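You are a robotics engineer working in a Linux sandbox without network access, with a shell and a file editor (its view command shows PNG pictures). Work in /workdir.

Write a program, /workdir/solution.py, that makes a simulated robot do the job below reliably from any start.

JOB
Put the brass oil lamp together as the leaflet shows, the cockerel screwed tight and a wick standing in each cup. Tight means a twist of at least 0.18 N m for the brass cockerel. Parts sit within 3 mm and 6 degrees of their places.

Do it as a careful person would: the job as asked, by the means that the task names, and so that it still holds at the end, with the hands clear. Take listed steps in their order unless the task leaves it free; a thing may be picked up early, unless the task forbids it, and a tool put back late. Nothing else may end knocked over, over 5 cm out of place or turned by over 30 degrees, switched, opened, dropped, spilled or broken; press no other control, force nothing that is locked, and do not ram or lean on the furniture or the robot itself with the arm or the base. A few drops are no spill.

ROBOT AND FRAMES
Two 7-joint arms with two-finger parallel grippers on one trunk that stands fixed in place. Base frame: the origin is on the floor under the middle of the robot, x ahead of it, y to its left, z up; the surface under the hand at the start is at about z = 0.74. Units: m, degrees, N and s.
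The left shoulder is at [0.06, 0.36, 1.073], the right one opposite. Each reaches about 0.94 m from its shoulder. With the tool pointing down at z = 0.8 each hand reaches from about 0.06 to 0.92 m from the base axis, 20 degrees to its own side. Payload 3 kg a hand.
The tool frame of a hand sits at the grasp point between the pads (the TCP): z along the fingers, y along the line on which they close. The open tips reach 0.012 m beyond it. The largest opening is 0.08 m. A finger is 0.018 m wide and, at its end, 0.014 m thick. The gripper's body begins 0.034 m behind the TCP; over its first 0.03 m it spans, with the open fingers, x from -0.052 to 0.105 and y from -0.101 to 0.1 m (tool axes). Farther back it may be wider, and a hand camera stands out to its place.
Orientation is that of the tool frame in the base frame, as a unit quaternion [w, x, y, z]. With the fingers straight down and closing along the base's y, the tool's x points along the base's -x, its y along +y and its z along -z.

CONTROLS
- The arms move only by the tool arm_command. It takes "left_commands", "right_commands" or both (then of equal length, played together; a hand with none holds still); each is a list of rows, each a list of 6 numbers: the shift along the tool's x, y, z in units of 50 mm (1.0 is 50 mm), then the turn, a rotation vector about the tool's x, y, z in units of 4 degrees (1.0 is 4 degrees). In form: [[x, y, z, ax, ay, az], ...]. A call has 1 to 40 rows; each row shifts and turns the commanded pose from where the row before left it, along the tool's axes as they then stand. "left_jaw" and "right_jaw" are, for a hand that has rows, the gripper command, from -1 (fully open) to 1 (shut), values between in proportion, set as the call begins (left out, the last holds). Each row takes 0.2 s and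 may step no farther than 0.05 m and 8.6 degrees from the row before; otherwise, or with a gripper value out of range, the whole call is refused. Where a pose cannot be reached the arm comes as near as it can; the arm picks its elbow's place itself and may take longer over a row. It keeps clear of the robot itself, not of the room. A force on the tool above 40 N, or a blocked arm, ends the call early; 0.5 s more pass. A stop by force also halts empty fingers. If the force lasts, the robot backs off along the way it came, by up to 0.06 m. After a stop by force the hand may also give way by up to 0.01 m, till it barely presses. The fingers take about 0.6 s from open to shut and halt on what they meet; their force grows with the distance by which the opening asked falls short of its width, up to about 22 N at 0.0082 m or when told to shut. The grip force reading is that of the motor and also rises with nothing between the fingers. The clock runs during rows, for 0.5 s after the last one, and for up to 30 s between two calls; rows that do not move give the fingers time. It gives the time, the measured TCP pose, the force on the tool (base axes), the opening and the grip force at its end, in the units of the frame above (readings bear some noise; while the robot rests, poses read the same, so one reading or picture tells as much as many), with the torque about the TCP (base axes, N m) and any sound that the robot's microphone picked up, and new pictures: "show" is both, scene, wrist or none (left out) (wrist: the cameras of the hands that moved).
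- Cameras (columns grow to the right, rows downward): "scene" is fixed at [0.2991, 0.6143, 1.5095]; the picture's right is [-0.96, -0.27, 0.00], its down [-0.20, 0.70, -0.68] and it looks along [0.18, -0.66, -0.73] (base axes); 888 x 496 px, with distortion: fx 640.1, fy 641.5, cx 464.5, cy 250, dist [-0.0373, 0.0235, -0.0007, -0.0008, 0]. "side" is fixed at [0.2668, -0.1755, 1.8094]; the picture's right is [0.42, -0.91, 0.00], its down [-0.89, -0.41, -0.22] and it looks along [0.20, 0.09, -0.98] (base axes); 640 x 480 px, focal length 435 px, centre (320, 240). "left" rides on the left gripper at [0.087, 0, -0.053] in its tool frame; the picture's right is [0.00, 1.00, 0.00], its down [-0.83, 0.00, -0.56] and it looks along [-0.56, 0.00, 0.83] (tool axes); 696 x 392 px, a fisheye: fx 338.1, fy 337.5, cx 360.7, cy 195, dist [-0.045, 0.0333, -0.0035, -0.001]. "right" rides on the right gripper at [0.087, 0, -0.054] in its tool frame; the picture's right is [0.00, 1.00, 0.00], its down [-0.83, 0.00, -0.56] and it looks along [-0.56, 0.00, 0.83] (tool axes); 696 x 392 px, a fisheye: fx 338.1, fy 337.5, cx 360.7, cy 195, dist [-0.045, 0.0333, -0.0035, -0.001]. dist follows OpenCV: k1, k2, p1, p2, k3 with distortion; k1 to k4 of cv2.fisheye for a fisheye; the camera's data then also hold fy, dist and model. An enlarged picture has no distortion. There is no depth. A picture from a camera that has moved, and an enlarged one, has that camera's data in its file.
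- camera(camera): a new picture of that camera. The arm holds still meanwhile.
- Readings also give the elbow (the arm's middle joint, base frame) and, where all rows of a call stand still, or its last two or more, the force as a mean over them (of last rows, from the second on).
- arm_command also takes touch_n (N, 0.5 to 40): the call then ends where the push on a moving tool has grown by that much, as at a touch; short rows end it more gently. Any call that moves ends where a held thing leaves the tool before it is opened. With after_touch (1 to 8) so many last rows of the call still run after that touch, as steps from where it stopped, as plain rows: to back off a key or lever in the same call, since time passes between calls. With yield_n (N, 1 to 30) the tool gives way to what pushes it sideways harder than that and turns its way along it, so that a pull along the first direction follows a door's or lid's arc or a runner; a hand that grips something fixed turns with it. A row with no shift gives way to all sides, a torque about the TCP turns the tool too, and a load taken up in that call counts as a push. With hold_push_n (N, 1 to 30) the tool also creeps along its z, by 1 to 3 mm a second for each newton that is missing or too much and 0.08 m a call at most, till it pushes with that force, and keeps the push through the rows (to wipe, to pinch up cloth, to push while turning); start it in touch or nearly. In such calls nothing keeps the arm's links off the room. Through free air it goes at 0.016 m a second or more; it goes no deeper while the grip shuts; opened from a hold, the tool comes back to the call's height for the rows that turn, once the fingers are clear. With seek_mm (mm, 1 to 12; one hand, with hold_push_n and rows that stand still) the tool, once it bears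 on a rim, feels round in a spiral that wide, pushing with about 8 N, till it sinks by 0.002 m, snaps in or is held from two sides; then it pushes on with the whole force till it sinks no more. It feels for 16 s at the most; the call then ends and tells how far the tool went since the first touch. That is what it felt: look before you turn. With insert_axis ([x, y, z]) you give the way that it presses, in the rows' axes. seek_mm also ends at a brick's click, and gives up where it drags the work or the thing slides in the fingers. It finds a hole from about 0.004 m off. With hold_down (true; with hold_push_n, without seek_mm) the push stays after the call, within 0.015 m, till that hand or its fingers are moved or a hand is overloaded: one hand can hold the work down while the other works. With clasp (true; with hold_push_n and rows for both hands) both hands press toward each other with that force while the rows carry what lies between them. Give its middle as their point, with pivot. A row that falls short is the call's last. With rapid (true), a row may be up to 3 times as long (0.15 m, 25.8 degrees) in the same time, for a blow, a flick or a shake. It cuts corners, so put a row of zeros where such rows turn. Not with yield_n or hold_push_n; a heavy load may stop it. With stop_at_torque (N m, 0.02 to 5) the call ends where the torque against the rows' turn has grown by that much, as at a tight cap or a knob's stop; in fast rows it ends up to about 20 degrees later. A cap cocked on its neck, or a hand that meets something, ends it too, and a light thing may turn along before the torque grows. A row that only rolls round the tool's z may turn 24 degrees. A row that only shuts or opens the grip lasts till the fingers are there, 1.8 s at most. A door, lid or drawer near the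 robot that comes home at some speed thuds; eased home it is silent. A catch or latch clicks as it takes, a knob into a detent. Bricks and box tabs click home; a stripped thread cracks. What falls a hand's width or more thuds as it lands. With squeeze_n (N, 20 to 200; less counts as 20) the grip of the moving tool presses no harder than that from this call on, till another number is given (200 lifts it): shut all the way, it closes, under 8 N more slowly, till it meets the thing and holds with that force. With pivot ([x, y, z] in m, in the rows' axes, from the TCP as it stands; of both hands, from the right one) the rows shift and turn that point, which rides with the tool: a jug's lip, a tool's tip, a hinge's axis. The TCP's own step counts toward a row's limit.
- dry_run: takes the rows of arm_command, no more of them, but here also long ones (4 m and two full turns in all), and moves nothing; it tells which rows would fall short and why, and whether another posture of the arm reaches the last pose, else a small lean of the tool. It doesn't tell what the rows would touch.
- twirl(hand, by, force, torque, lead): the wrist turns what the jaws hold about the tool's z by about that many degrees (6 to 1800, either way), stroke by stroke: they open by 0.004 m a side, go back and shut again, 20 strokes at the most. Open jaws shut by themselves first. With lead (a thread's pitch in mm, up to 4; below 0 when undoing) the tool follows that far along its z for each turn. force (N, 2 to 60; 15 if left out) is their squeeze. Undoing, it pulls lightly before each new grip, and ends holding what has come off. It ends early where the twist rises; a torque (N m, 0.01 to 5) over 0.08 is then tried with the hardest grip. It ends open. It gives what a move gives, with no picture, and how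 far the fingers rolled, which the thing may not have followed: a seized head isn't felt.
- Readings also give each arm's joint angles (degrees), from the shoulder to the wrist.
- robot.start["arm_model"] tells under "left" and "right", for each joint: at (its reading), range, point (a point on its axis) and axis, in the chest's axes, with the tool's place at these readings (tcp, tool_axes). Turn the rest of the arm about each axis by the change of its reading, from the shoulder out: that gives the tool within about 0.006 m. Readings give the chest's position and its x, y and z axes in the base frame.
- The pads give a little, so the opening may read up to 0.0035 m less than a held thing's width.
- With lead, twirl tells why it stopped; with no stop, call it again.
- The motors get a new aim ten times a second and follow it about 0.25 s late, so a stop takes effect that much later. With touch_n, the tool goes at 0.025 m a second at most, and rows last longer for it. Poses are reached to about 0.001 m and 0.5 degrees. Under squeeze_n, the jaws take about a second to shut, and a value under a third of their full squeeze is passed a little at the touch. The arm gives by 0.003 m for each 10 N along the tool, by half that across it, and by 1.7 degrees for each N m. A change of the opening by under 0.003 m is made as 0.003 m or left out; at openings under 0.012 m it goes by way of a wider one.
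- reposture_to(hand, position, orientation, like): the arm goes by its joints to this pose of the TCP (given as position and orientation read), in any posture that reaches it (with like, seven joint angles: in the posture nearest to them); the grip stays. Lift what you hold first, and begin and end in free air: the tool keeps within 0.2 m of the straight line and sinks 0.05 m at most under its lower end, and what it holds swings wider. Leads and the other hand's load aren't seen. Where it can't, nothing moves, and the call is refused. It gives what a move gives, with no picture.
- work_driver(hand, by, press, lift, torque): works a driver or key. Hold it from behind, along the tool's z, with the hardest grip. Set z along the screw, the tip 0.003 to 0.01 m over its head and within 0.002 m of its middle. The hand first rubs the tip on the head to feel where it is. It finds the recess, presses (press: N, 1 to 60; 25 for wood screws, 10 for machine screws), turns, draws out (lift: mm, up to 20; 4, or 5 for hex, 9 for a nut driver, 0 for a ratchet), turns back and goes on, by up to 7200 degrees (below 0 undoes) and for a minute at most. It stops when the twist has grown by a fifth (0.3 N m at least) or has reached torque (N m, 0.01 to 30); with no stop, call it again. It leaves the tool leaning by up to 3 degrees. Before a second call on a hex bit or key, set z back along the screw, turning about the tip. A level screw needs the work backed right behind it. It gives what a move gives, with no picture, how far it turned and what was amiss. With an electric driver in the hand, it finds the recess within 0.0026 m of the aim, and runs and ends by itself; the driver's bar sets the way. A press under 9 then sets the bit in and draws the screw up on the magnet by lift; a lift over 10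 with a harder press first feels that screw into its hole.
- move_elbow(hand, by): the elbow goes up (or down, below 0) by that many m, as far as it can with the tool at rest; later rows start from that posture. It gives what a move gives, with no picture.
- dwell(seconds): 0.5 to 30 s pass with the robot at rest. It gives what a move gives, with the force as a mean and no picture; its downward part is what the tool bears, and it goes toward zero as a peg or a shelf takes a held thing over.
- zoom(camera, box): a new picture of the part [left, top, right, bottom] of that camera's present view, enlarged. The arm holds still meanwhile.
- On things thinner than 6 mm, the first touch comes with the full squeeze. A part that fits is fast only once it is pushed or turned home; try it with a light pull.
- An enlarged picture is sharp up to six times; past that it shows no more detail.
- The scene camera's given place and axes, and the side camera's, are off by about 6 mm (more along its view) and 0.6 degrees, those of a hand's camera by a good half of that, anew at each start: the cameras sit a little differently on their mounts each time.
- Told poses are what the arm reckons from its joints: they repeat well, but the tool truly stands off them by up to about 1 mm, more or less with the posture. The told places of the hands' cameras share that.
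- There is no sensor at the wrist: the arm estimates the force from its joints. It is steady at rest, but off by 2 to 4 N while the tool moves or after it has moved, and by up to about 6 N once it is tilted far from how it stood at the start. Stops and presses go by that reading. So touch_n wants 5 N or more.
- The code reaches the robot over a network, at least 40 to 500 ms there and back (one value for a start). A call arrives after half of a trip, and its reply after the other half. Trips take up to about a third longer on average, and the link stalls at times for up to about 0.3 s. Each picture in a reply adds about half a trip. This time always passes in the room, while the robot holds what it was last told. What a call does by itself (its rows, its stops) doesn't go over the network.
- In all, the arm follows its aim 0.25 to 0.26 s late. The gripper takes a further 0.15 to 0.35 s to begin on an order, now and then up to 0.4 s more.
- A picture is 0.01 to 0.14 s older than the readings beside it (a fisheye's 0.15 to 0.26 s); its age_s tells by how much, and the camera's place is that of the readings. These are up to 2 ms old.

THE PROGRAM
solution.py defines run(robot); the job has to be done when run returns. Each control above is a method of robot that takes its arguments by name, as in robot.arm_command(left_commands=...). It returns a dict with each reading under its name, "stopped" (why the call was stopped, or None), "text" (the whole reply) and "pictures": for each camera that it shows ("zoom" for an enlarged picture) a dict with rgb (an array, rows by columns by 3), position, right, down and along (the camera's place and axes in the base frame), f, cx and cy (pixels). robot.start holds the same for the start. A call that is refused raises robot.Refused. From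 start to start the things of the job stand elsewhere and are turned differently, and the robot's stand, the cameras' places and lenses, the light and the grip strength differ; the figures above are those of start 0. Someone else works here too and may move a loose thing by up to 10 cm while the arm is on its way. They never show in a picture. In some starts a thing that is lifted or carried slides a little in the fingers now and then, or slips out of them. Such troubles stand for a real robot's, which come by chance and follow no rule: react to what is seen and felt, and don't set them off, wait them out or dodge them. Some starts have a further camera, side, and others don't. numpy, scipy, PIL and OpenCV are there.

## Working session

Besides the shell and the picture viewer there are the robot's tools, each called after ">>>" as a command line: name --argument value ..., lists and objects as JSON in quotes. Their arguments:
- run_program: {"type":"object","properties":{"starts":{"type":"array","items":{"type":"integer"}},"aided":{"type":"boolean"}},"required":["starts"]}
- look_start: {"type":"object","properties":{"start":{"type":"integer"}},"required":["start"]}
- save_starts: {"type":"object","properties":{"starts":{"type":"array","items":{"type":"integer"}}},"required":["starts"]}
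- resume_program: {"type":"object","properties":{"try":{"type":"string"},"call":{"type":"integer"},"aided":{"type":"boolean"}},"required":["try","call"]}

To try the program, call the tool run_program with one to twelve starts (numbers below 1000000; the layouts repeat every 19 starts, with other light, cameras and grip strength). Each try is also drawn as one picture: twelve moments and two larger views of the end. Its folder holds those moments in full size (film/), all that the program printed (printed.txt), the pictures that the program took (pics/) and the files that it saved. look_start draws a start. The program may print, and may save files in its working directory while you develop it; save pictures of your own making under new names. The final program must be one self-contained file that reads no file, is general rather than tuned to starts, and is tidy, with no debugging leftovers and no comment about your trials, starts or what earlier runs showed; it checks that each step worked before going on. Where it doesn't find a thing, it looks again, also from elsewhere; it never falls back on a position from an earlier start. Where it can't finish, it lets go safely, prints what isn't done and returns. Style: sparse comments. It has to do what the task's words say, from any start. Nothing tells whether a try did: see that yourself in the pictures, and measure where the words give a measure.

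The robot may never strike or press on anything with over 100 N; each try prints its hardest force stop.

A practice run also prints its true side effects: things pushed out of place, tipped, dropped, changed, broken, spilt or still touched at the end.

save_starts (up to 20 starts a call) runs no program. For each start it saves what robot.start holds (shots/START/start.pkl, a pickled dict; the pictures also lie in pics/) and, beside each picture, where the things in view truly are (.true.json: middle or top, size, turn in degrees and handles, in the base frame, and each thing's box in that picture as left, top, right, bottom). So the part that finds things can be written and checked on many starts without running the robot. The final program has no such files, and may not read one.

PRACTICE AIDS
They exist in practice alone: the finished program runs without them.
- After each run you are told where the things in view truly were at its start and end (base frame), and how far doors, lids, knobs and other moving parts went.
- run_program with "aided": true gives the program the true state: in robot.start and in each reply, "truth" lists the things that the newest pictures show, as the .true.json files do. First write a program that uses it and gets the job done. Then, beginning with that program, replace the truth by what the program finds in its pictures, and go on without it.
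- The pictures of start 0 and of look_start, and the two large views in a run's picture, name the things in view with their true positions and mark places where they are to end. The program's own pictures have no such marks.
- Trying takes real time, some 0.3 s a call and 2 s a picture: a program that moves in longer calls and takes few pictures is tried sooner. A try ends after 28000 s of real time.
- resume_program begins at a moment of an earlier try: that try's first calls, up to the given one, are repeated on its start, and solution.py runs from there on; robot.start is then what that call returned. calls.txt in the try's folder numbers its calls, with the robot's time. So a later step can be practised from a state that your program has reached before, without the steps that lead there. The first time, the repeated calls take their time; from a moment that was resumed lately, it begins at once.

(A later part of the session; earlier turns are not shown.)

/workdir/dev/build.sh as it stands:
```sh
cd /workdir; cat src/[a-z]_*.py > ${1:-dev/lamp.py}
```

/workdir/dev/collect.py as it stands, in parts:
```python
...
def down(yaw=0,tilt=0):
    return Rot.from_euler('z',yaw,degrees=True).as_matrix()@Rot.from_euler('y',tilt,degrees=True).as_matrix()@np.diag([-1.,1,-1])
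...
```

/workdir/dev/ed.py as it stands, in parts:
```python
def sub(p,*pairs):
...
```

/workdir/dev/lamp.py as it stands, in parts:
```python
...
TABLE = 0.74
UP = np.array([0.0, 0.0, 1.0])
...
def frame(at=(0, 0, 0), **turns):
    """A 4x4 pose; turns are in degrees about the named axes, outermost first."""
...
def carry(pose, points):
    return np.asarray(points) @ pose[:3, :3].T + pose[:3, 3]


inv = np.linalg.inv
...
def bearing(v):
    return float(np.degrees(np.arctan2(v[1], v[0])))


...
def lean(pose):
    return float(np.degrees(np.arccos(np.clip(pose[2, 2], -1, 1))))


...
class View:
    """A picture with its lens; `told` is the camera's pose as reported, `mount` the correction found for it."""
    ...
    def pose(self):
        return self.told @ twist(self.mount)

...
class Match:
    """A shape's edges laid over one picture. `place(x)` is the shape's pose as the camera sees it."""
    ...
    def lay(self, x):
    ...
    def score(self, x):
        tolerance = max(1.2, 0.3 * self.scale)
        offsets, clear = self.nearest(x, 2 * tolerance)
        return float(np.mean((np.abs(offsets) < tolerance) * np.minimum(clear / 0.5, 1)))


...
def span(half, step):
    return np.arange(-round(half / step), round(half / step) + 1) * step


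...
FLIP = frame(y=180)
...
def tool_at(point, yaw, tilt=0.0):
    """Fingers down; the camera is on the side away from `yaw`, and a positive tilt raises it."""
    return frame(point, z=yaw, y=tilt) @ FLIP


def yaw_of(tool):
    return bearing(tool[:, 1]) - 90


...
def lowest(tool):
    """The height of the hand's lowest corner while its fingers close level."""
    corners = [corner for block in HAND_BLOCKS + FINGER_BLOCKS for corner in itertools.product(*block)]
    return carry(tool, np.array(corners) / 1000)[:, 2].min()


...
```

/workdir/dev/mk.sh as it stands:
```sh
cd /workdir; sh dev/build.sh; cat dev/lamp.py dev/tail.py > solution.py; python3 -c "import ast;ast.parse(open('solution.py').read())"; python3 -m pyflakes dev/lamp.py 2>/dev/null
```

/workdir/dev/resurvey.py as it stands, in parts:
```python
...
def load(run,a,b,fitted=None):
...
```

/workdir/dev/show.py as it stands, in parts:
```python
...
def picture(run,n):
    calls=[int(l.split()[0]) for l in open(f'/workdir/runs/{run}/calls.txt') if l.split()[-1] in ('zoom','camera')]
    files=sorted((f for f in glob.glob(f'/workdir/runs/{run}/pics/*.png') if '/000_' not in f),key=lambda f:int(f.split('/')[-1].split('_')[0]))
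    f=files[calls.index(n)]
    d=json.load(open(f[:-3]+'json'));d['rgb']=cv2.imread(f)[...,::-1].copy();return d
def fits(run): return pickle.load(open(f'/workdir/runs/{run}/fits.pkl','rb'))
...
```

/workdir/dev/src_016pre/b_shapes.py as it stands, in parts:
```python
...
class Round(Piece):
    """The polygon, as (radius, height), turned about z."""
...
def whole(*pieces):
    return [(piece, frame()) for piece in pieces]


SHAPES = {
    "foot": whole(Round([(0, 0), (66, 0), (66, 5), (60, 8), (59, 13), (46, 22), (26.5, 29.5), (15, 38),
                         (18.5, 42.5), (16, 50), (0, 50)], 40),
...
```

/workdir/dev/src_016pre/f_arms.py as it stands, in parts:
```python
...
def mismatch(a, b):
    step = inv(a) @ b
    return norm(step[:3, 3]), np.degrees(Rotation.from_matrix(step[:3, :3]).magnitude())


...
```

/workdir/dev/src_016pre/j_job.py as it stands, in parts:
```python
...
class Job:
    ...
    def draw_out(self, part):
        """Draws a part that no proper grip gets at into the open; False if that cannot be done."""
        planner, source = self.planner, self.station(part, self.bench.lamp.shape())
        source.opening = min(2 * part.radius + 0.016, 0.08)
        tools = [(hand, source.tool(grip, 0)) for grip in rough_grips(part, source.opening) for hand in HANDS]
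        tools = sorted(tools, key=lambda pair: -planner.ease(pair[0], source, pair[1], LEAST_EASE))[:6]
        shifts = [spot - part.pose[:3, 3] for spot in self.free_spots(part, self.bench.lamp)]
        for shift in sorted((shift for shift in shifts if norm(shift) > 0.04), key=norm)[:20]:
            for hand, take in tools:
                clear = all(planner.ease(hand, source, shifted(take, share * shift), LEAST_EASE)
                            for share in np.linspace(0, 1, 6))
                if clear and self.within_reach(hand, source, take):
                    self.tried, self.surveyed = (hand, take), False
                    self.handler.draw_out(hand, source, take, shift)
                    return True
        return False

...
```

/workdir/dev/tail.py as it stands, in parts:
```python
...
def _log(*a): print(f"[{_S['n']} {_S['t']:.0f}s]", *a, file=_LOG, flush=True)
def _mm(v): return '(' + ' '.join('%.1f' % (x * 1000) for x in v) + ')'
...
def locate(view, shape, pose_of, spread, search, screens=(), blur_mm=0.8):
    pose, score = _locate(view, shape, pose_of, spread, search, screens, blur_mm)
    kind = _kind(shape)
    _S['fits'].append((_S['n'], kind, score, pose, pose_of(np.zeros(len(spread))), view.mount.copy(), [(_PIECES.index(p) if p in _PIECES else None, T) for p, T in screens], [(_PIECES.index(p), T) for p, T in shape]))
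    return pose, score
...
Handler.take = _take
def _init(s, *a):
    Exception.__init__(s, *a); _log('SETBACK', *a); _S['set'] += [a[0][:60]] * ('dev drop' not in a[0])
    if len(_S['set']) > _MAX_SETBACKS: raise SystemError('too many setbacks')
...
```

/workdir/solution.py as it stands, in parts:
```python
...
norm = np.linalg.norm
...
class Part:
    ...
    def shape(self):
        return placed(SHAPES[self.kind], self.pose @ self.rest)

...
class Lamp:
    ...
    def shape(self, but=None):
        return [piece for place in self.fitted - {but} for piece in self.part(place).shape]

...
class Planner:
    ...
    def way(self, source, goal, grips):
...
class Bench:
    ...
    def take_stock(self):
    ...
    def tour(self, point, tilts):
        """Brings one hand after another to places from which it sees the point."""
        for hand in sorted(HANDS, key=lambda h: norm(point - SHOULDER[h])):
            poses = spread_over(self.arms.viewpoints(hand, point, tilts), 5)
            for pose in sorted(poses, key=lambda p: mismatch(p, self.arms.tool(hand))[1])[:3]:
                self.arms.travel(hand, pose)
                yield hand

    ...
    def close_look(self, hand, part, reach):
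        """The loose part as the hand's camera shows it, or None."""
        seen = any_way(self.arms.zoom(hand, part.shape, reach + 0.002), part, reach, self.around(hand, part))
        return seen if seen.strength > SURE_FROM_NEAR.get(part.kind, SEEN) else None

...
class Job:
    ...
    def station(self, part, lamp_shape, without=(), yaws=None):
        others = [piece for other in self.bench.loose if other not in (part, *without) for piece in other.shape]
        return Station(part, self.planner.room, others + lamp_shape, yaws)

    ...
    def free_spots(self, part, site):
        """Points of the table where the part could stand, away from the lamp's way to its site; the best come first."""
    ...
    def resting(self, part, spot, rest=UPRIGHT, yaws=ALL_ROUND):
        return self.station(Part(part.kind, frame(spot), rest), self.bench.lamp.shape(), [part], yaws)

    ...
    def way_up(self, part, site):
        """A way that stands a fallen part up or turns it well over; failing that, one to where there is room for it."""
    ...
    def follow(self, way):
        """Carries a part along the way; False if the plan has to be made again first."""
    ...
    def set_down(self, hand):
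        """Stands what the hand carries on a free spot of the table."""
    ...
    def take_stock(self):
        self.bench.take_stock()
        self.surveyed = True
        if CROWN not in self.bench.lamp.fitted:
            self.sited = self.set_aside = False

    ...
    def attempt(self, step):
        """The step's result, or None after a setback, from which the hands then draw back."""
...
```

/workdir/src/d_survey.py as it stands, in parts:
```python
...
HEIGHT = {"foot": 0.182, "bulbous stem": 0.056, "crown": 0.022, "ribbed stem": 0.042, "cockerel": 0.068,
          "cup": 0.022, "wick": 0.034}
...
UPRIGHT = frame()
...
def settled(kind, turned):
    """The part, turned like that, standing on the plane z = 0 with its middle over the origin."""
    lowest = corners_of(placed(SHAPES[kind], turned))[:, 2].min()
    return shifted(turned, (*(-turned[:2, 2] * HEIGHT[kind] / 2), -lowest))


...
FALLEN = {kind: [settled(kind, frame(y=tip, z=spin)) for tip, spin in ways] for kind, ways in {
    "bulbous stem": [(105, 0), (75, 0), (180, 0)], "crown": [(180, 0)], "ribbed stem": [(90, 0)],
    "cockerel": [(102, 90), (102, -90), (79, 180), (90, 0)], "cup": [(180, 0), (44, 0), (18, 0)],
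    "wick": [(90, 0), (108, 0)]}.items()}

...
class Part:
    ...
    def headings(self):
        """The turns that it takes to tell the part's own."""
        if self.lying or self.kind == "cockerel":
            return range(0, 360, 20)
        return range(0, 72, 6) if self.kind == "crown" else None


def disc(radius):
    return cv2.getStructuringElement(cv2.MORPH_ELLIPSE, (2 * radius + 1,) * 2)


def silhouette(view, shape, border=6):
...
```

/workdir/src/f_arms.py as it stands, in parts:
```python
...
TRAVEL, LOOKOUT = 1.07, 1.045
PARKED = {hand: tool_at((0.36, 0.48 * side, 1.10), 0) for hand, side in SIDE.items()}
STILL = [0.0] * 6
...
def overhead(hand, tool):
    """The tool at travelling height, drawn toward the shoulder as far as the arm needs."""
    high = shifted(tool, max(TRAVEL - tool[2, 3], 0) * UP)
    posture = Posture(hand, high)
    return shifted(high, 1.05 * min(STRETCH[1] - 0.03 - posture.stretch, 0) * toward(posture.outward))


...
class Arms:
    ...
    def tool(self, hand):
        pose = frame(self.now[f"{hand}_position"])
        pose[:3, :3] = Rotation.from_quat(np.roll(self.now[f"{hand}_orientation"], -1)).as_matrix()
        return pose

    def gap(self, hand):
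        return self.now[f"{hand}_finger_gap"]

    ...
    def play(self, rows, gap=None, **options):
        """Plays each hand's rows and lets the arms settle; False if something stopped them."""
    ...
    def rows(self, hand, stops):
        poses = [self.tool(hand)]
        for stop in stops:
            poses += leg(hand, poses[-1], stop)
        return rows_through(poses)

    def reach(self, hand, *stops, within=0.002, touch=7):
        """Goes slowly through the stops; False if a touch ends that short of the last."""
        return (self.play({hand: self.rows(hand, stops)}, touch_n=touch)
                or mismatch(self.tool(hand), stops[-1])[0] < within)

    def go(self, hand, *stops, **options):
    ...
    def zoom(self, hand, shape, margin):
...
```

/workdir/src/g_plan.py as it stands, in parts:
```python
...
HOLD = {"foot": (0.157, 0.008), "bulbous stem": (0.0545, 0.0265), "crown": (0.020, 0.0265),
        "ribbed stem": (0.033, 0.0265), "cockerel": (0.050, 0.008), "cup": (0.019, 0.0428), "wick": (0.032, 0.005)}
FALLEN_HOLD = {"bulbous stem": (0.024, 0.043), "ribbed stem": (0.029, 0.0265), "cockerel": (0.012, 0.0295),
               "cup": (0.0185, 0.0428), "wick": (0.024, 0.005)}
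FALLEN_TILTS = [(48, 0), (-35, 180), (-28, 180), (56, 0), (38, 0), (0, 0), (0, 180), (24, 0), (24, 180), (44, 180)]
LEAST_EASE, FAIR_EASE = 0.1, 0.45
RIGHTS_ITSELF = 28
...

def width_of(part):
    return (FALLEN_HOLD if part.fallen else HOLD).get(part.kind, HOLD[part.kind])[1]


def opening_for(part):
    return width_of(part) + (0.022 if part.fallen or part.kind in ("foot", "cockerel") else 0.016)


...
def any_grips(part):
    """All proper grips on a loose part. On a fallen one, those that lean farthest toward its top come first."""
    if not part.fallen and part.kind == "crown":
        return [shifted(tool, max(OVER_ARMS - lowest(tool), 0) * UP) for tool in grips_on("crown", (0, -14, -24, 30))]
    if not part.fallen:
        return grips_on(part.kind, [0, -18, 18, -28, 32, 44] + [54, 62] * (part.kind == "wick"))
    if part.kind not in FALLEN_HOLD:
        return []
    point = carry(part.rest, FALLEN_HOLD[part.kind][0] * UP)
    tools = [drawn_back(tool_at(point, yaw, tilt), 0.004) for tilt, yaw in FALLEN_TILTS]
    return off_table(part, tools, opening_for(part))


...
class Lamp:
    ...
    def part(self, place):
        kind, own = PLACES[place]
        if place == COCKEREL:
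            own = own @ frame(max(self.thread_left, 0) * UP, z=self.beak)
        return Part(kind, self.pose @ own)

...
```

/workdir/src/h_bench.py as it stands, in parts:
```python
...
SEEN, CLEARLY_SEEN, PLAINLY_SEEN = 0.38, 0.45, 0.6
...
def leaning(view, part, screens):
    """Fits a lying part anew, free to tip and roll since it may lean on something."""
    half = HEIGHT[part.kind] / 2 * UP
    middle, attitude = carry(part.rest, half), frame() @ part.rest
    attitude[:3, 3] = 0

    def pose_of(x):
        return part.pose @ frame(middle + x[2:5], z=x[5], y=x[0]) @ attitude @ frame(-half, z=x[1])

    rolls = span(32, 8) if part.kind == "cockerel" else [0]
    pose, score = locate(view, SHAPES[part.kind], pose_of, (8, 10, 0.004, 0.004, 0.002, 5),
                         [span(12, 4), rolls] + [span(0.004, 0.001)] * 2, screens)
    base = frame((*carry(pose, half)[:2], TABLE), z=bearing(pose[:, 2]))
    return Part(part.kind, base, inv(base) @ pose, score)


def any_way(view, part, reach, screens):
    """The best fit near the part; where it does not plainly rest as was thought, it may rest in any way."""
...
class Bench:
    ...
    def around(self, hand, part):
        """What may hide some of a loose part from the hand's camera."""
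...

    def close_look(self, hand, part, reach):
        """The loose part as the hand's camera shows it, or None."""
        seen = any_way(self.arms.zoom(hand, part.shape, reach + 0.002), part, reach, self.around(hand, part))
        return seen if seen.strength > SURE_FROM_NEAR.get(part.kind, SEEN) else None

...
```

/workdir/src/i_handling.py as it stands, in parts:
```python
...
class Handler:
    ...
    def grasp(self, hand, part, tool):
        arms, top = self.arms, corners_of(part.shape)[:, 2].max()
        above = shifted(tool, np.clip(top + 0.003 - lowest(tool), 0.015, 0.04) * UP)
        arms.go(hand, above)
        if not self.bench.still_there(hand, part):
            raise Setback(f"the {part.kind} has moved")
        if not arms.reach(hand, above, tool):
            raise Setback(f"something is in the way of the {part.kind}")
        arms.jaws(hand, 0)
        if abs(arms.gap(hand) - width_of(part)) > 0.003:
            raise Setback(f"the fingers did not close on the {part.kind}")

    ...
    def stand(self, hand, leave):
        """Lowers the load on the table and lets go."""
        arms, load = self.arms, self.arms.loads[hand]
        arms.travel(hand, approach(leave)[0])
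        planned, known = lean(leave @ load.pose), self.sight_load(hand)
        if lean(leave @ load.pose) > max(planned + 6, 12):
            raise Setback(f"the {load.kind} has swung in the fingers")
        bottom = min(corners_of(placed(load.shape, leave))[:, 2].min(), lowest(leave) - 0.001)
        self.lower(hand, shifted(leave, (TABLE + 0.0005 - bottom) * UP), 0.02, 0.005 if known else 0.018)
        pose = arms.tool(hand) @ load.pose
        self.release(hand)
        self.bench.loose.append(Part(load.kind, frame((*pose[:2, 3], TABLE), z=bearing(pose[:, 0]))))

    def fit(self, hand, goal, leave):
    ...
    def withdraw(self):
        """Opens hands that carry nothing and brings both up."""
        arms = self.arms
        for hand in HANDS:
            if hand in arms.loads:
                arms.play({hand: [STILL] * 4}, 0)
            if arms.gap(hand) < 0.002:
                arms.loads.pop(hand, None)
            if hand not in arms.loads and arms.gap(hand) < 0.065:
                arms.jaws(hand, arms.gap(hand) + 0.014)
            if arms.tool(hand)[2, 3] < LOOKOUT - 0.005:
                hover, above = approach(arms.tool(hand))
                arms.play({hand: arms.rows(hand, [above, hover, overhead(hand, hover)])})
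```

View /workdir/dev/a.jpg

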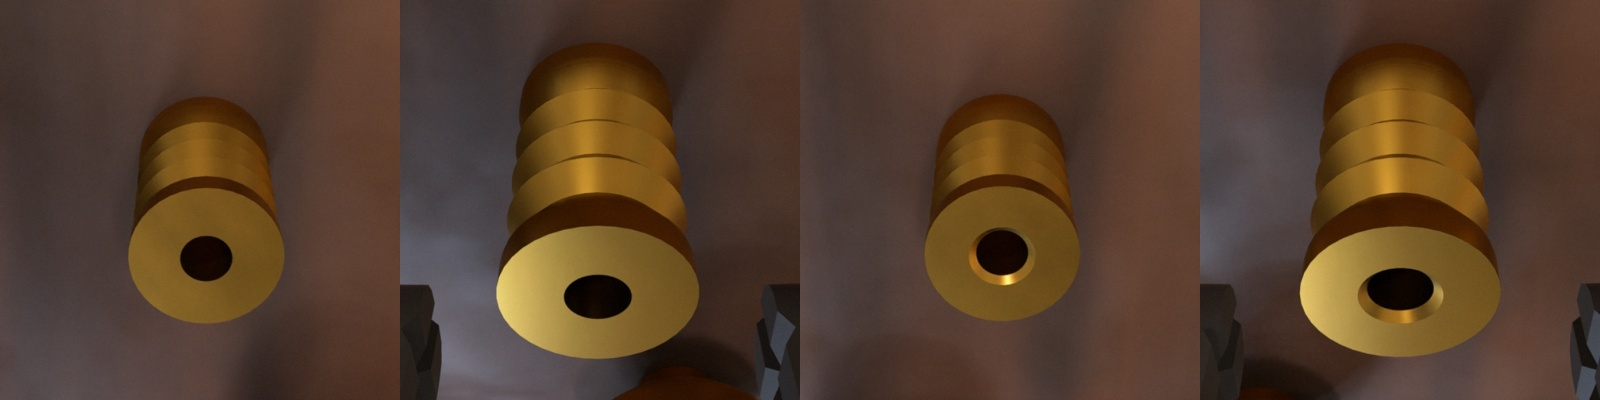

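```bash
cd /workdir; cat > /tmp/e.py <<'E'
import sys; sys.path.insert(0,'dev')
from ed import sub
sub('src/b_shapes.py',
('''SHAPES = {
''','''# The ribbed stem's ends differ only by this countersink in its underside.
SINK = whole(Round([(5.7, 0), (5.9, 0), (5.8, 0.1)]))
SHAPES = {
'''))
sub('src/d_survey.py',
('''"ribbed stem": [(90, 0)],
    "cockerel": [(102, 90), (102, -90), (79, 180), (90, 0)], "cup": [(180, 0), (44, 0), (18, 0)],
    "wick": [(90, 0), (108, 0)]}.items()}''','''"ribbed stem": [(90, 0)],
    "cockerel": [(102, 90), (102, -90), (79, 180), (90, 0), (169, 180)], "cup": [(180, 0), (44, 0), (18, 0)],
    "wick": [(108, 0), (90, 0)]}.items()}'''),
('''        if self.lying or self.kind == "cockerel":
            return range(0, 360, 20)
        return range(0, 72, 6) if self.kind == "crown" else None
''','''        if self.lying or self.kind == "cockerel":
            return range(-80, 100 if self.kind == "ribbed stem" else 280, 20)
        return range(0, 72, 6) if self.kind == "crown" else None


def lying_at(kind, pose, strength=1.0):
    base = frame((*carry(pose, HEIGHT[kind] / 2 * UP)[:2], TABLE), z=bearing(pose[:, 2]))
    return Part(kind, base, inv(base) @ pose, strength)
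'''))
sub('src/f_arms.py',
('tool_at((0.36, 0.48 * side, 1.10), 0)','tool_at((0.33, 0.56 * side, 1.10), 0)'),
('''        """Goes slowly through the stops; False if a touch ends that short of the last."""
        return (self.play({hand: self.rows(hand, stops)}, touch_n=touch)
                or mismatch(self.tool(hand), stops[-1])[0] < within)
''','''        """Goes slowly through the stops; False if it ends short of the last, at a touch or at the arm's limit."""
        untouched = self.play({hand: self.rows(hand, stops)}, touch_n=touch)
        return mismatch(self.tool(hand), stops[-1])[0] < (0.006 if untouched else within)
'''))
sub('src/g_plan.py',
('''FALLEN_TILTS =''','''EDGE_HOLD = (0.044, 0.008)
FALLEN_TILTS ='''),
('''def width_of(part):
    return (FALLEN_HOLD if part.fallen else HOLD).get(part.kind, HOLD[part.kind])[1]
''','''def hold_on(part):
    if part.kind == "cockerel" and abs(part.rest[2, 0]) > 0.85:
        return EDGE_HOLD
    return (FALLEN_HOLD if part.fallen else HOLD).get(part.kind, HOLD[part.kind])
'''),
('return width_of(part) + (0.022','return hold_on(part)[1] + (0.022'),
('point = carry(part.rest, FALLEN_HOLD[part.kind][0] * UP)','point = carry(part.rest, hold_on(part)[0] * UP)'))
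sub('src/h_bench.py',
('''    pose, score = locate(view, SHAPES[part.kind], pose_of, (8, 10, 0.004, 0.004, 0.002, 5),
                         [span(12, 4), rolls] + [span(0.004, 0.001)] * 2, screens)
    base = frame((*carry(pose, half)[:2], TABLE), z=bearing(pose[:, 2]))
    return Part(part.kind, base, inv(base) @ pose, score)
''','''    return lying_at(part.kind, *locate(view, SHAPES[part.kind], pose_of, (8, 10, 0.004, 0.004, 0.002, 5),
                                       [span(12, 4), rolls] + [span(0.004, 0.001)] * 2, screens))


def shows_sink(view, pose):
    match = Match(view, SINK, lambda _: inv(view.pose) @ pose @ frame(HEIGHT["ribbed stem"] * UP))
    return match.lay(None) and match.score(None) > SEEN
'''),
('''        seen = any_way(self.arms.zoom(hand, part.shape, reach + 0.002), part, reach, self.around(hand, part))
''','''        view = self.arms.zoom(hand, part.shape, reach + 0.002)
        seen = any_way(view, part, reach, self.around(hand, part))
        if seen.kind == "ribbed stem" and not seen.lying:
            seen.rest = settled(seen.kind, FLIP) if shows_sink(view, seen.pose) else UPRIGHT
'''))
sub('src/i_handling.py',
('width_of(part)) > 0.003','hold_on(part)[1]) > 0.003'),
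('''        self.bench.loose.append(Part(load.kind, frame((*pose[:2, 3], TABLE), z=bearing(pose[:, 0]))))
''','''        upright = Part(load.kind, frame((*pose[:2, 3], TABLE), z=bearing(pose[:, 0])))
        self.bench.loose.append(upright if lean(pose) < RIGHTS_ITSELF else lying_at(load.kind, pose))
'''),
('''        """Opens hands that carry nothing and brings both up."""''','''        """Opens hands that carry nothing, brings both up and points their fingers down."""'''),
('''                arms.play({hand: arms.rows(hand, [above, hover, overhead(hand, hover)])})
''','''                arms.play({hand: arms.rows(hand, [above, hover, overhead(hand, hover)])})
            high = arms.tool(hand)
            if high[2, 3] > LOOKOUT - 0.02 and lean(high @ FLIP) > 26:
                arms.play({hand: arms.rows(hand, [tool_at(high[:3, 3], yaw_of(high))])})
'''))
sub('src/j_job.py',
('''                    self.tried, self.surveyed = (hand, take), False
''','''                    self.tried, self.surveyed, self.setbacks = (hand, take), False, self.setbacks + 1
'''))
sub('dev/tail.py',
('''def _init(s, *a):''','''_gr = Handler.grasp
def _grasp(s, h, p, T):
    try: _gr(s, h, p, T)
    except Setback: _log('   grasp failed gap', s.arms.gap(h), 'off' + _mm((s.arms.tool(h) - T)[:3, 3]), 'low %.1f' % ((lowest(s.arms.tool(h)) - TABLE) * 1000)); raise
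Handler.grasp = _grasp
def _init(s, *a):'''))
E
python3 /tmp/e.py; sh dev/build.sh
cat > dev/sinktest.py <<'E'
import sys,glob,os,re; sys.path.insert(0,'/workdir/dev')
from show import *
out=[]
for log in sorted(glob.glob('/workdir/runs/01[3-9]*/log.txt')):
    run=log.split('/')[-2]
    if not os.path.exists(f'/workdir/runs/{run}/fits.pkl'): continue
    FF=None
    for l in open(log):
        m=re.match(r'\[(\d+) .*fit ribbed stem s=([\d.]+) .*tilt(\d+)',l)
        if not m or float(m[2])<.6 or 5<int(m[3])<175: continue
        FF=FF or fits(run); n=int(m[1])
        F=max([F for F in FF if F[0]==n and F[1]=='ribbed stem'],key=lambda F:F[2])
        if F[3][2,3]>.75: continue
        v=View(picture(run,n),F[5]); M=Match(v,SINK,lambda _:inv(v.pose)@F[3]@frame(.042*UP))
        out.append((int(m[3]),round(M.score(None),2) if M.lay(None) else None))
print(sorted(out,key=str))
E
OMP_NUM_THREADS=1 python3 dev/sinktest.py
```

```text
[(0, 0.02), (0, 0.02), (0, 0.03), (0, 0.03), (0, 0.03), (0, 0.03), (0, 0.04), (0, 0.04), (0, 0.04), (0, 0.04), (0, 0.04), (0, 0.04), (0, 0.05), (0, 0.05), (0, 0.06), (0, 0.06), (0, 0.07), (0, 0.07), (0, 0.07), (0, 0.07), (0, 0.07), (0, 0.07), (0, 0.07), (0, 0.08), (0, 0.08), (0, 0.08), (0, 0.08), (0, 0.08), (0, 0.09), (0, 0.09), (0, 0.09), (0, 0.09), (0, 0.09), (0, 0.09), (0, 0.09), (0, 0.09), (0, 0.09), (0, 0.09), (0, 0.09), (0, 0.1), (0, 0.1), (0, 0.1), (0, 0.1), (0, 0.1), (0, 0.1), (0, 0.1), (0, 0.11), (0, 0.11), (0, 0.11), (0, 0.11), (0, 0.12), (0, 0.12), (0, 0.12), (0, 0.12), (180, 1.0), (180, 1.0)]
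```

```bash
cd /workdir; cat > dev/lab.py <<'E'

_MAX_SETBACKS = 14
def _run(robot):
    job = Job(robot); b = job.bench; job.take_stock()
    rng = np.random.default_rng(int(abs(b.lamp.pose[0, 3]) * 1e7)); res = []
    for kind in _LAB:
        ways = []
        for part in [p for p in b.loose if p.kind == kind and not p.fallen]:
            src = job.station(part, b.lamp.shape()); grip = tool_at(HOLD[kind][0] * UP, 0, -28)
            spots = job.free_spots(part, b.lamp)[:12]; rng.shuffle(spots)
            for spot in spots[:4]:
                yaws = list(rng.permutation(np.arange(0, 360, 15))[:8])
                w = job.planner.way(src, job.resting(part, spot, settled(kind, frame(y=84)), yaws), [grip])
                if w and w.ease > .6: ways.append(w); break
            if ways: break
        if not ways: res.append(kind[:3] + ':skip'); continue
        _log('LAB lay', kind); n0 = len(_S['set']); steps = 0
        job.attempt(lambda: job.follow(ways[0])); job.surveyed = False
        for _ in range(14):
            if job.arms.loads: job.attempt(lambda: job.set_down(*job.arms.loads)); continue
            if not job.surveyed: job.attempt(job.take_stock); continue
            down = [p for p in b.loose if p.fallen]
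            if not down:
                p = min((p for p in b.loose if p.kind == kind), key=lambda p: norm(p.pose[:2, 3] - ways[0].goal.part.pose[:2, 3])) if kind in ('ribbed stem',) else None
                if p is None: break
                h = next(b.tour(p.pose[:3, 3], (5, 20))); s = b.close_look(h, p, .012)
                if not s or not s.fallen: break
                p.pose, p.rest = s.pose, s.rest; continue
            w = job.way_up(down[0], b.lamp)
            if not w: res.append('noway'); break
            steps += bool(job.attempt(lambda: job.follow(w)))
        res.append(f"{kind[:3]}:{steps}/{len(_S['set']) - n0}")
    job.attempt(job.retire); print(*res)
E
sh dev/mk.sh; cat dev/lab.py >> solution.py; echo "_LAB = ['wick','cockerel','ribbed stem','wick','bulbous stem','wick']" >> solution.py
```

```text
(no output)
```

>>> run_program --starts '[76,77,82,79]' --aided true

```text
start 76: the program ran to its end; ended at 559 s after 309 calls; force stops 0; side effects: none; picture: runs/017_start76/film.png
truly, at the start (base frame, m): lamp foot middle [0.524, -0.005, 0.831], turned 175.0 degrees; bulbous stem middle [0.392, 0.044, 0.768], turned 140.0 degrees; five-armed crown middle [0.599, 0.192, 0.751], turned 74.0 degrees; ribbed stem middle [0.366, -0.02, 0.761], turned 21.0 degrees; oil cup middle [0.659, -0.188, 0.751], turned 59.0 degrees; cotton wick middle [0.626, -0.089, 0.757], turned -165.0 degrees; oil cup middle [0.349, -0.237, 0.751], turned 101.0 degrees; cotton wick middle [0.427, -0.231, 0.757], turned 33.0 degrees; oil cup middle [0.358, -0.107, 0.751], turned 69.0 degrees; cotton wick middle [0.544, -0.3, 0.757], turned 96.0 degrees; oil cup middle [0.574, -0.167, 0.751], turned 7.0 degrees; cotton wick middle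 [0.463, -0.113, 0.757], turned -157.0 degrees; oil cup middle [0.53, -0.242, 0.751], turned 3.0 degrees; cotton wick middle [0.588, -0.243, 0.757], turned 151.0 degrees; brass cockerel middle [0.305, 0.11, 0.774], turned -74.0 degrees; biscuit middle [0.459, -0.439, 0.756], turned -90.0 degrees
truly, at the end (base frame, m): lamp foot middle [0.524, -0.005, 0.831], turned 175.0 degrees; bulbous stem middle [0.392, 0.044, 0.768], turned 140.0 degrees; five-armed crown middle [0.599, 0.192, 0.751], turned 74.0 degrees; ribbed stem middle [0.33, -0.03, 0.761], turned 46.0 degrees; oil cup middle [0.659, -0.188, 0.751], turned 59.0 degrees; cotton wick middle [0.626, -0.089, 0.757], turned -165.0 degrees; oil cup middle [0.349, -0.237, 0.751], turned 101.0 degrees; cotton wick middle [0.427, -0.231, 0.757], turned 33.0 degrees; oil cup middle [0.358, -0.107, 0.751], turned 69.0 degrees; cotton wick middle [0.424, -0.121, 0.757], turned -20.0 degrees; oil cup middle [0.574, -0.167, 0.751], turned 7.0 degrees; cotton wick middle [0.42, 0.123, 0.757], turned 18.0 degrees; oil cup middle [0.53, -0.242, 0.751], turned 3.0 degrees; cotton wick middle [0.588, -0.243, 0.757], turned 151.0 degrees; brass cockerel middle [0.305, 0.11, 0.774], turned -74.0 degrees; oil cake middle [0.418, -0.511, 0.762], turned -90.0 degrees
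wic:1/0 coc:0/0 rib:1/0 wic:0/0 bul:skip wic:1/0
FAILED 309 calls 558.7 s

start 77: the program ran to its end; ended at 635 s after 349 calls; force stops 0; side effects: none; picture: runs/017_start77/film.png
truly, at the start (base frame, m): lamp foot middle [0.568, 0.042, 0.831], turned 91.0 degrees; bulbous stem middle [0.445, 0.175, 0.768], turned 83.0 degrees; five-armed crown middle [0.615, 0.241, 0.751], turned -103.0 degrees; ribbed stem middle [0.431, 0.113, 0.761], turned -114.0 degrees; oil cup middle [0.407, -0.24, 0.751], turned -71.0 degrees; cotton wick middle [0.407, -0.119, 0.757], turned 57.0 degrees; oil cup middle [0.411, -0.048, 0.751], turned -82.0 degrees; cotton wick middle [0.386, 0.005, 0.757], turned -5.0 degrees; oil cup middle [0.694, -0.263, 0.751], turned 13.0 degrees; cotton wick middle [0.676, -0.079, 0.757], turned 78.0 degrees; oil cup middle [0.541, -0.176, 0.751], turned -23.0 degrees; cotton wick middle [0.664, 0.002, 0.757], turned 11.0 degrees; oil cup middle [0.641, -0.182, 0.751], turned 148.0 degrees; cotton wick middle [0.61, -0.25, 0.757], turned 101.0 degrees; brass cockerel middle [0.343, 0.233, 0.774], turned -19.0 degrees; pittu tube middle [0.635, 0.43, 0.802], turned 90.0 degrees
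truly, at the end (base frame, m): lamp foot middle [0.568, 0.042, 0.831], turned 91.0 degrees; bulbous stem middle [0.445, 0.175, 0.768], turned 83.0 degrees; five-armed crown middle [0.615, 0.241, 0.751], turned -103.0 degrees; ribbed stem middle [0.387, 0.086, 0.761], turned -66.0 degrees; oil cup middle [0.407, -0.24, 0.751], turned -71.0 degrees; cotton wick middle [0.479, -0.087, 0.757], turned 35.0 degrees; oil cup middle [0.411, -0.048, 0.751], turned -82.0 degrees; cotton wick middle [0.386, 0.005, 0.757], turned -5.0 degrees; oil cup middle [0.694, -0.263, 0.751], turned 13.0 degrees; cotton wick middle [0.419, 0.026, 0.757], turned 131.0 degrees; oil cup middle [0.541, -0.176, 0.751], turned -23.0 degrees; cotton wick middle [0.664, 0.002, 0.757], turned 11.0 degrees; oil cup middle [0.641, -0.182, 0.751], turned 148.0 degrees; cotton wick middle [0.61, -0.25, 0.757], turned 101.0 degrees; brass cockerel middle [0.343, 0.233, 0.774], turned -19.0 degrees; red box left front ear middle [0.407, -0.563, 0.741], turned to -0.0 degrees (shut 90.0, open 0.0)
truly, parts that move: red box left front ear turns from 90 (shut) to 0 (open) degrees: -0 at the start, -0 to -0 on the way, -0 at the end
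Setback: stopped in row 4 (right hand): the held thing left the tool; the commanded pose is now the measured one.
Setback: the wick does not go down.
wic:0/0 coc:skip rib:1/1 wic:0/1 bul:0/0 wic:1/0
FAILED 349 calls 634.8 s

start 82: the program ran to its end; ended at 737 s after 369 calls; force stops 1, the hardest at 40 N; side effects: none; picture: runs/017_start82/film.png
truly, at the start (base frame, m): lamp foot middle [0.556, 0.042, 0.831], turned 92.0 degrees; bulbous stem middle [0.416, 0.198, 0.768], turned -128.0 degrees; five-armed crown middle [0.642, 0.279, 0.751], turned -4.0 degrees; ribbed stem middle [0.402, -0.101, 0.761], turned 62.0 degrees; oil cup middle [0.594, -0.083, 0.751], turned 58.0 degrees; cotton wick middle [0.71, -0.083, 0.757], turned -72.0 degrees; oil cup middle [0.632, 0.154, 0.751], turned 89.0 degrees; cotton wick middle [0.347, -0.276, 0.757], turned -101.0 degrees; oil cup middle [0.419, -0.253, 0.751], turned -116.0 degrees; cotton wick middle [0.704, -0.252, 0.757], turned 70.0 degrees; oil cup middle [0.507, -0.157, 0.751], turned 156.0 degrees; cotton wick middle [0.653, -0.119, 0.757], turned -20.0 degrees; oil cup middle [0.631, -0.213, 0.751], turned 63.0 degrees; cotton wick middle [0.719, 0.11, 0.757], turned 135.0 degrees; brass cockerel middle [0.359, 0.32, 0.774], turned 69.0 degrees; fudge middle [0.591, -0.389, 0.758], turned -6.0 degrees
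truly, at the end (base frame, m): lamp foot middle [0.556, 0.042, 0.831], turned 92.0 degrees; bulbous stem middle [0.449, -0.091, 0.768], turned -159.0 degrees; five-armed crown middle [0.642, 0.279, 0.751], turned -4.0 degrees; ribbed stem middle [0.367, -0.066, 0.761], turned 36.0 degrees; oil cup middle [0.594, -0.083, 0.751], turned 58.0 degrees; cotton wick middle [0.42, 0.151, 0.757], turned 164.0 degrees; oil cup middle [0.632, 0.154, 0.751], turned 89.0 degrees; cotton wick middle [0.347, -0.276, 0.757], turned -101.0 degrees; oil cup middle [0.419, -0.253, 0.751], turned -116.0 degrees; cotton wick middle [0.704, -0.252, 0.757], turned 70.0 degrees; oil cup middle [0.507, -0.157, 0.751], turned 156.0 degrees; cotton wick middle [0.391, -0.002, 0.757], turned 47.0 degrees; oil cup middle [0.631, -0.213, 0.751], turned 63.0 degrees; cotton wick middle [0.719, 0.11, 0.757], turned 135.0 degrees; brass cockerel middle [0.36, 0.09, 0.774], turned 59.0 degrees; red box left front ear middle [0.407, -0.563, 0.741], turned to -0.0 degrees (shut 90.0, open 0.0)
truly, parts that move: red box left front ear turns from 90 (shut) to 0 (open) degrees: -0 at the start, -0 to -0 on the way, -0 at the end
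Setback: stopped in row 4 (left hand): the held thing left the tool; the commanded pose is now the measured one.
wic:1/0 coc:1/0 rib:0/1 wic:skip bul:1/0 wic:1/0
FAILED 369 calls 736.5 s

start 79: the program ran to its end; ended at 951 s after 439 calls; force stops 0; side effects: none; picture: runs/017_start79/film.png
truly, at the start (base frame, m): lamp foot middle [0.438, -0.034, 0.831], turned -5.0 degrees; bulbous stem middle [0.49, -0.22, 0.768], turned -86.0 degrees; five-armed crown middle [0.629, 0.17, 0.751], turned -102.0 degrees; ribbed stem middle [0.356, 0.14, 0.761], turned 49.0 degrees; oil cup middle [0.696, 0.015, 0.751], turned 160.0 degrees; cotton wick middle [0.407, -0.31, 0.757], turned 163.0 degrees; oil cup middle [0.593, -0.244, 0.751], turned 84.0 degrees; cotton wick middle [0.554, -0.005, 0.757], turned 28.0 degrees; oil cup middle [0.628, -0.038, 0.751], turned 92.0 degrees; cotton wick middle [0.678, -0.131, 0.757], turned 148.0 degrees; oil cup middle [0.561, -0.129, 0.751], turned -144.0 degrees; cotton wick middle [0.512, -0.292, 0.757], turned 5.0 degrees; oil cup middle [0.35, -0.165, 0.751], turned 57.0 degrees; cotton wick middle [0.656, -0.233, 0.757], turned -28.0 degrees; brass cockerel middle [0.435, 0.162, 0.774], turned -164.0 degrees; pittu tube middle [0.635, 0.38, 0.802], turned 90.0 degrees
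truly, at the end (base frame, m): lamp foot middle [0.438, -0.034, 0.831], turned -5.0 degrees; bulbous stem middle [0.599, 0.031, 0.768], turned -27.0 degrees; five-armed crown middle [0.629, 0.17, 0.751], turned -102.0 degrees; ribbed stem middle [0.356, 0.14, 0.761], turned 49.0 degrees; oil cup middle [0.696, 0.015, 0.751], turned 160.0 degrees; cotton wick middle [0.407, -0.31, 0.757], turned 163.0 degrees; oil cup middle [0.593, -0.244, 0.751], turned 84.0 degrees; cotton wick middle [0.422, 0.119, 0.757], turned -77.0 degrees; oil cup middle [0.628, -0.038, 0.751], turned 92.0 degrees; cotton wick middle [0.678, -0.131, 0.757], turned 148.0 degrees; oil cup middle [0.561, -0.129, 0.751], turned -144.0 degrees; cotton wick middle [0.33, 0.088, 0.757], turned 119.0 degrees; oil cup middle [0.35, -0.165, 0.751], turned 57.0 degrees; cotton wick middle [0.482, 0.118, 0.757], turned 78.0 degrees; brass cockerel middle [0.449, 0.21, 0.774], turned -75.0 degrees; red box left front ear middle [0.407, -0.613, 0.741], turned to -0.0 degrees (shut 90.0, open 0.0)
truly, parts that move: red box left front ear turns from 90 (shut) to 0 (open) degrees: -0 at the start, -0 to -0 on the way, -0 at the end
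wic:1/0 coc:1/0 rib:0/0 wic:1/0 bul:1/0 wic:1/0
FAILED 439 calls 951.0 s
```

```bash
cd /workdir; for s in 77 82; do echo == $s; grep -B7 -E 'SETBACK' runs/017_start$s/log.txt | grep -vE '\]    fit|find_loose' | cut -c1-190; done; grep -h 'grasp ->' runs/017_*/log.txt | grep -E 'gap 0.00[0-6]' | awk '{print $6}' | tr '\n' ' '; grep -h -E 'take (wick|cock)' runs/017_*/log.txt | sed -E 's/.*take (\w+).* (t[-0-9]+)\) -> .* (t[-0-9]+)\)/\1:\2>\3/' | tr '\n' ' '; grep -h 'arm ' runs/017_start82/log.txt | grep -v touch_n | cut -c1-200
```

```text
== 77
[99 177s] take ribbed stem right ease 0.71 (0.325 -0.050 0.757 y-241 t48) -> place None (0.389 0.088 0.773 y60 t-39)
[102 188s]    close_look -> ribbed stem r0.012 from 0.63/90 (0.330,-0.060) 0.66/90 err(-0.6 0.1 4.0) tilt90 1.2s
[104 191s]    still_there -> ribbed stem s=0.70 d(-0.3 -0.4 -0.0) 0.1s
[106 195s]    grasp -> gap 0.0261 off(-0.2 0.8 -0.1) grip 41.6 0.1s
[107 197s]    arm right {} [0.2949, 0.0055, 0.8286] F [-0.4, 2.0, 1.6] Mz 0.1 gap 0.0162 the held thing left the tool; the comman  
[107 197s] SETBACK stopped in row 4 (right hand): the held thing left the tool; the commanded pose is now the measured one
--
[215 394s]    close_look -> wick r0.012 from 0.94/108 (0.329,-0.089) 0.95/108 err(0.4 -0.3 11.0) tilt108 1.5s
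[217 398s]    still_there -> wick s=0.93 d(1.2 0.3 -1.2) 0.1s
[219 402s]    grasp -> gap 0.0033 off(0.0 -0.1 -0.2) grip 41.8 0.1s
[222 410s]    elbow right [0.256, -0.3539, 1.3338] 
[224 412s]    load wick True took d(-0.0 -0.1 -0.1) sw 0.0 err(1.1 -0.1 14.7) tilt3 | s=0.43 d(-0.0 -0.1 -0.1) sw 0.0 | s=0.44 d(0.7 -0.1 -1.8) sw 3.1 | s=0.34 d(-0.3 3.1 -1.3) sw 5.8
[226 415s]    arm right {'touch_n': 7} [0.4887, -0.0919, 0.7801] F [0.1, 2.8, -0.9] Mz 0.24 gap 0.0033 the force on the tool changed by as much  
[227 417s] SETBACK the wick does not go down
== 82
[188 388s] LAB lay ribbed stem
[190 388s] take ribbed stem left ease 1.20 (0.401 -0.102 0.773 y-60 t-28) -> place None (0.348 -0.093 0.757 y-165 t56)
[193 397s]    close_look -> ribbed stem r0.012 from 1.04/0 (0.401,-0.102) 0.93/0 err(-0.4 -0.4 -0.0) tilt0 0.1s
[195 399s]    still_there -> ribbed stem s=0.87 d(0.3 -0.0 -0.4) 0.1s
[197 404s]    grasp -> gap 0.0264 off(-0.2 0.2 -0.3) grip 43.1 0.1s
[198 405s]    arm left {} [0.3824, -0.067, 0.8636] F [0.9, -2.2, -0.6] Mz -0.06 gap 0.0 the held thing left the tool; the comman  
[198 405s] SETBACK stopped in row 4 (left hand): the held thing left the tool; the commanded pose is now the measured one
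0.0044 0.0042 0.0044 0.0044 0.0046 0.0033 0.0046 0.004 0.0043 0.0043 0.0048 0.0046 0.0048 0.0048 0.0046 0.0044 0.0042 0.0044 wick:t-28>t56 wick:t48>t-39 wick:t-28>t56 wick:t48>t-39 wick:t-28>t56 wick:t48>t-39 wick:t-28>t56 wick:t48>t-39 wick:t-28>t56 wick:t48>t-39 cockerel:t-28>t56 cockerel:t48>t-36 cockerel:t48>t-34 wick:t-28>t56 wick:t48>t-39 wick:t-28>t56 wick:t48>t-39 wick:t-28>t56 wick:t48>t-39 cockerel:t-28>t56 cockerel:t48>t-35 wick:t-28>t56 wick:t48>t-39 [198 405s]    arm left {} [0.3824, -0.067, 0.8636] F [0.9, -2.2, -0.6] Mz -0.06 gap 0.0 the held thing left the tool; the comman  
[235 474s]    arm left {} [0.4161, 0.1983, 0.7949] F [0.5, -2.6, -1.0] Mz -0.16 gap 0.0266 the force on the tool passed its limit a  
```

```bash
cd /workdir; sed -n '/^\[22[5-9] /,/^\[24[0-9] /p' runs/017_start82/log.txt | grep -vE 'find_loose' | cut -c1-200; sed -n 232,237p runs/017_start82/calls.txt; grep -l 'passed its limit' runs/01[3-7]*/log.txt | while read f; do echo $f; grep -h 'passed its limit' $f | cut -c1-110; done
```

```text
[225 454s]    fit ribbed stem s=0.77 d(-0.0 1.5) turn 0.0 err(0.1 0.3 0.0) tilt0 0.1s
[225 454s]    close_look -> ribbed stem r0.012 from 0.80/0 (0.367,-0.067) 0.77/0 err(0.1 0.3 0.0) tilt0 0.1s
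[225 454s] LAB lay bulbous stem
[228 461s] take bulbous stem left ease 0.96 (0.416 0.198 0.795 y-90 t-28) -> place None (0.443 0.163 0.765 y30 t56)
[231 468s]    fit bulbous stem s=0.91 d(0.2 0.9) turn 0.0 err(0.3 0.5 0.0) tilt0 0.1s
[231 468s]    close_look -> bulbous stem r0.012 from 1.05/0 (0.416,0.198) 0.91/0 err(0.3 0.5 0.0) tilt0 0.1s
[233 470s]    still_there -> bulbous stem s=0.88 d(0.1 -0.2 -0.4) 0.1s
[235 474s]    arm left {} [0.4161, 0.1983, 0.7949] F [0.5, -2.6, -1.0] Mz -0.16 gap 0.0266 the force on the tool passed its limit a  
[235 474s]    grasp -> gap 0.0266 off(-0.2 -0.2 0.4) grip 42.7 0.1s
[239 483s]    TRUTH new bulbous stem [0.479, 0.183, 0.825] tilt 84 [0.792, 0.858]
[239 483s]    load bulbous stem True took d(0.1 -0.5 -0.1) sw 0.0 err(-23.3 -13.8 30.1) tilt84 | s=0.51 d(0.1 -0.5 -0.1) sw 0.0 | s=0.66 d(0.8 -0.4 -0.3) sw 2.5
[241 487s]    lower -> off(0.8 -0.1 0.2) F [0.7, 0.1, -2.2] gap 0.0266 0.0s
232 469.6 s arm_command
233 470.0 s zoom
234 472.2 s arm_command
235 473.6 s arm_command
236 475.2 s arm_command
237 481.1 s arm_command
runs/015_start46/log.txt
[220 388s]    arm left {} [0.5908, 0.4514, 0.8394] F [-1.2, 0.9, 0.4] Mz 0.03 gap 0.0797 the force on the tool
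[220 388s] SETBACK stopped in row 2 (left hand): the force on the tool passed its limit at 40 N (the readings 
[272 492s]    arm left {} [0.5912, 0.4513, 0.8384] F [-0.6, 0.3, -0.8] Mz -0.03 gap 0.0797 the force on the to
[272 492s] SETBACK stopped in row 2 (left hand): the force on the tool passed its limit at 40 N (the readings 
[324 599s]    arm left {} [0.5899, 0.4526, 0.8398] F [0.2, 0.6, 0.1] Mz 0.09 gap 0.0797 the force on the tool 
[324 599s] SETBACK stopped in row 2 (left hand): the force on the tool passed its limit at 40 N (the readings 
[378 709s]    arm left {} [0.5895, 0.4526, 0.8392] F [-1.0, 0.7, 1.2] Mz -0.02 gap 0.0797 the force on the too
[378 709s] SETBACK stopped in row 2 (left hand): the force on the tool passed its limit at 40 N (the readings 
runs/015_start48/log.txt
[194 306s]    arm left {} [0.451, -0.092, 0.7949] F [0.0, 1.0, 2.7] Mz 0.1 gap 0.0441 the force on the tool pa
[194 306s] SETBACK stopped in row 3 (left hand): the force on the tool passed its limit at 40 N (the readings 
runs/017_start82/log.txt
[235 474s]    arm left {} [0.4161, 0.1983, 0.7949] F [0.5, -2.6, -1.0] Mz -0.16 gap 0.0266 the force on the to
```

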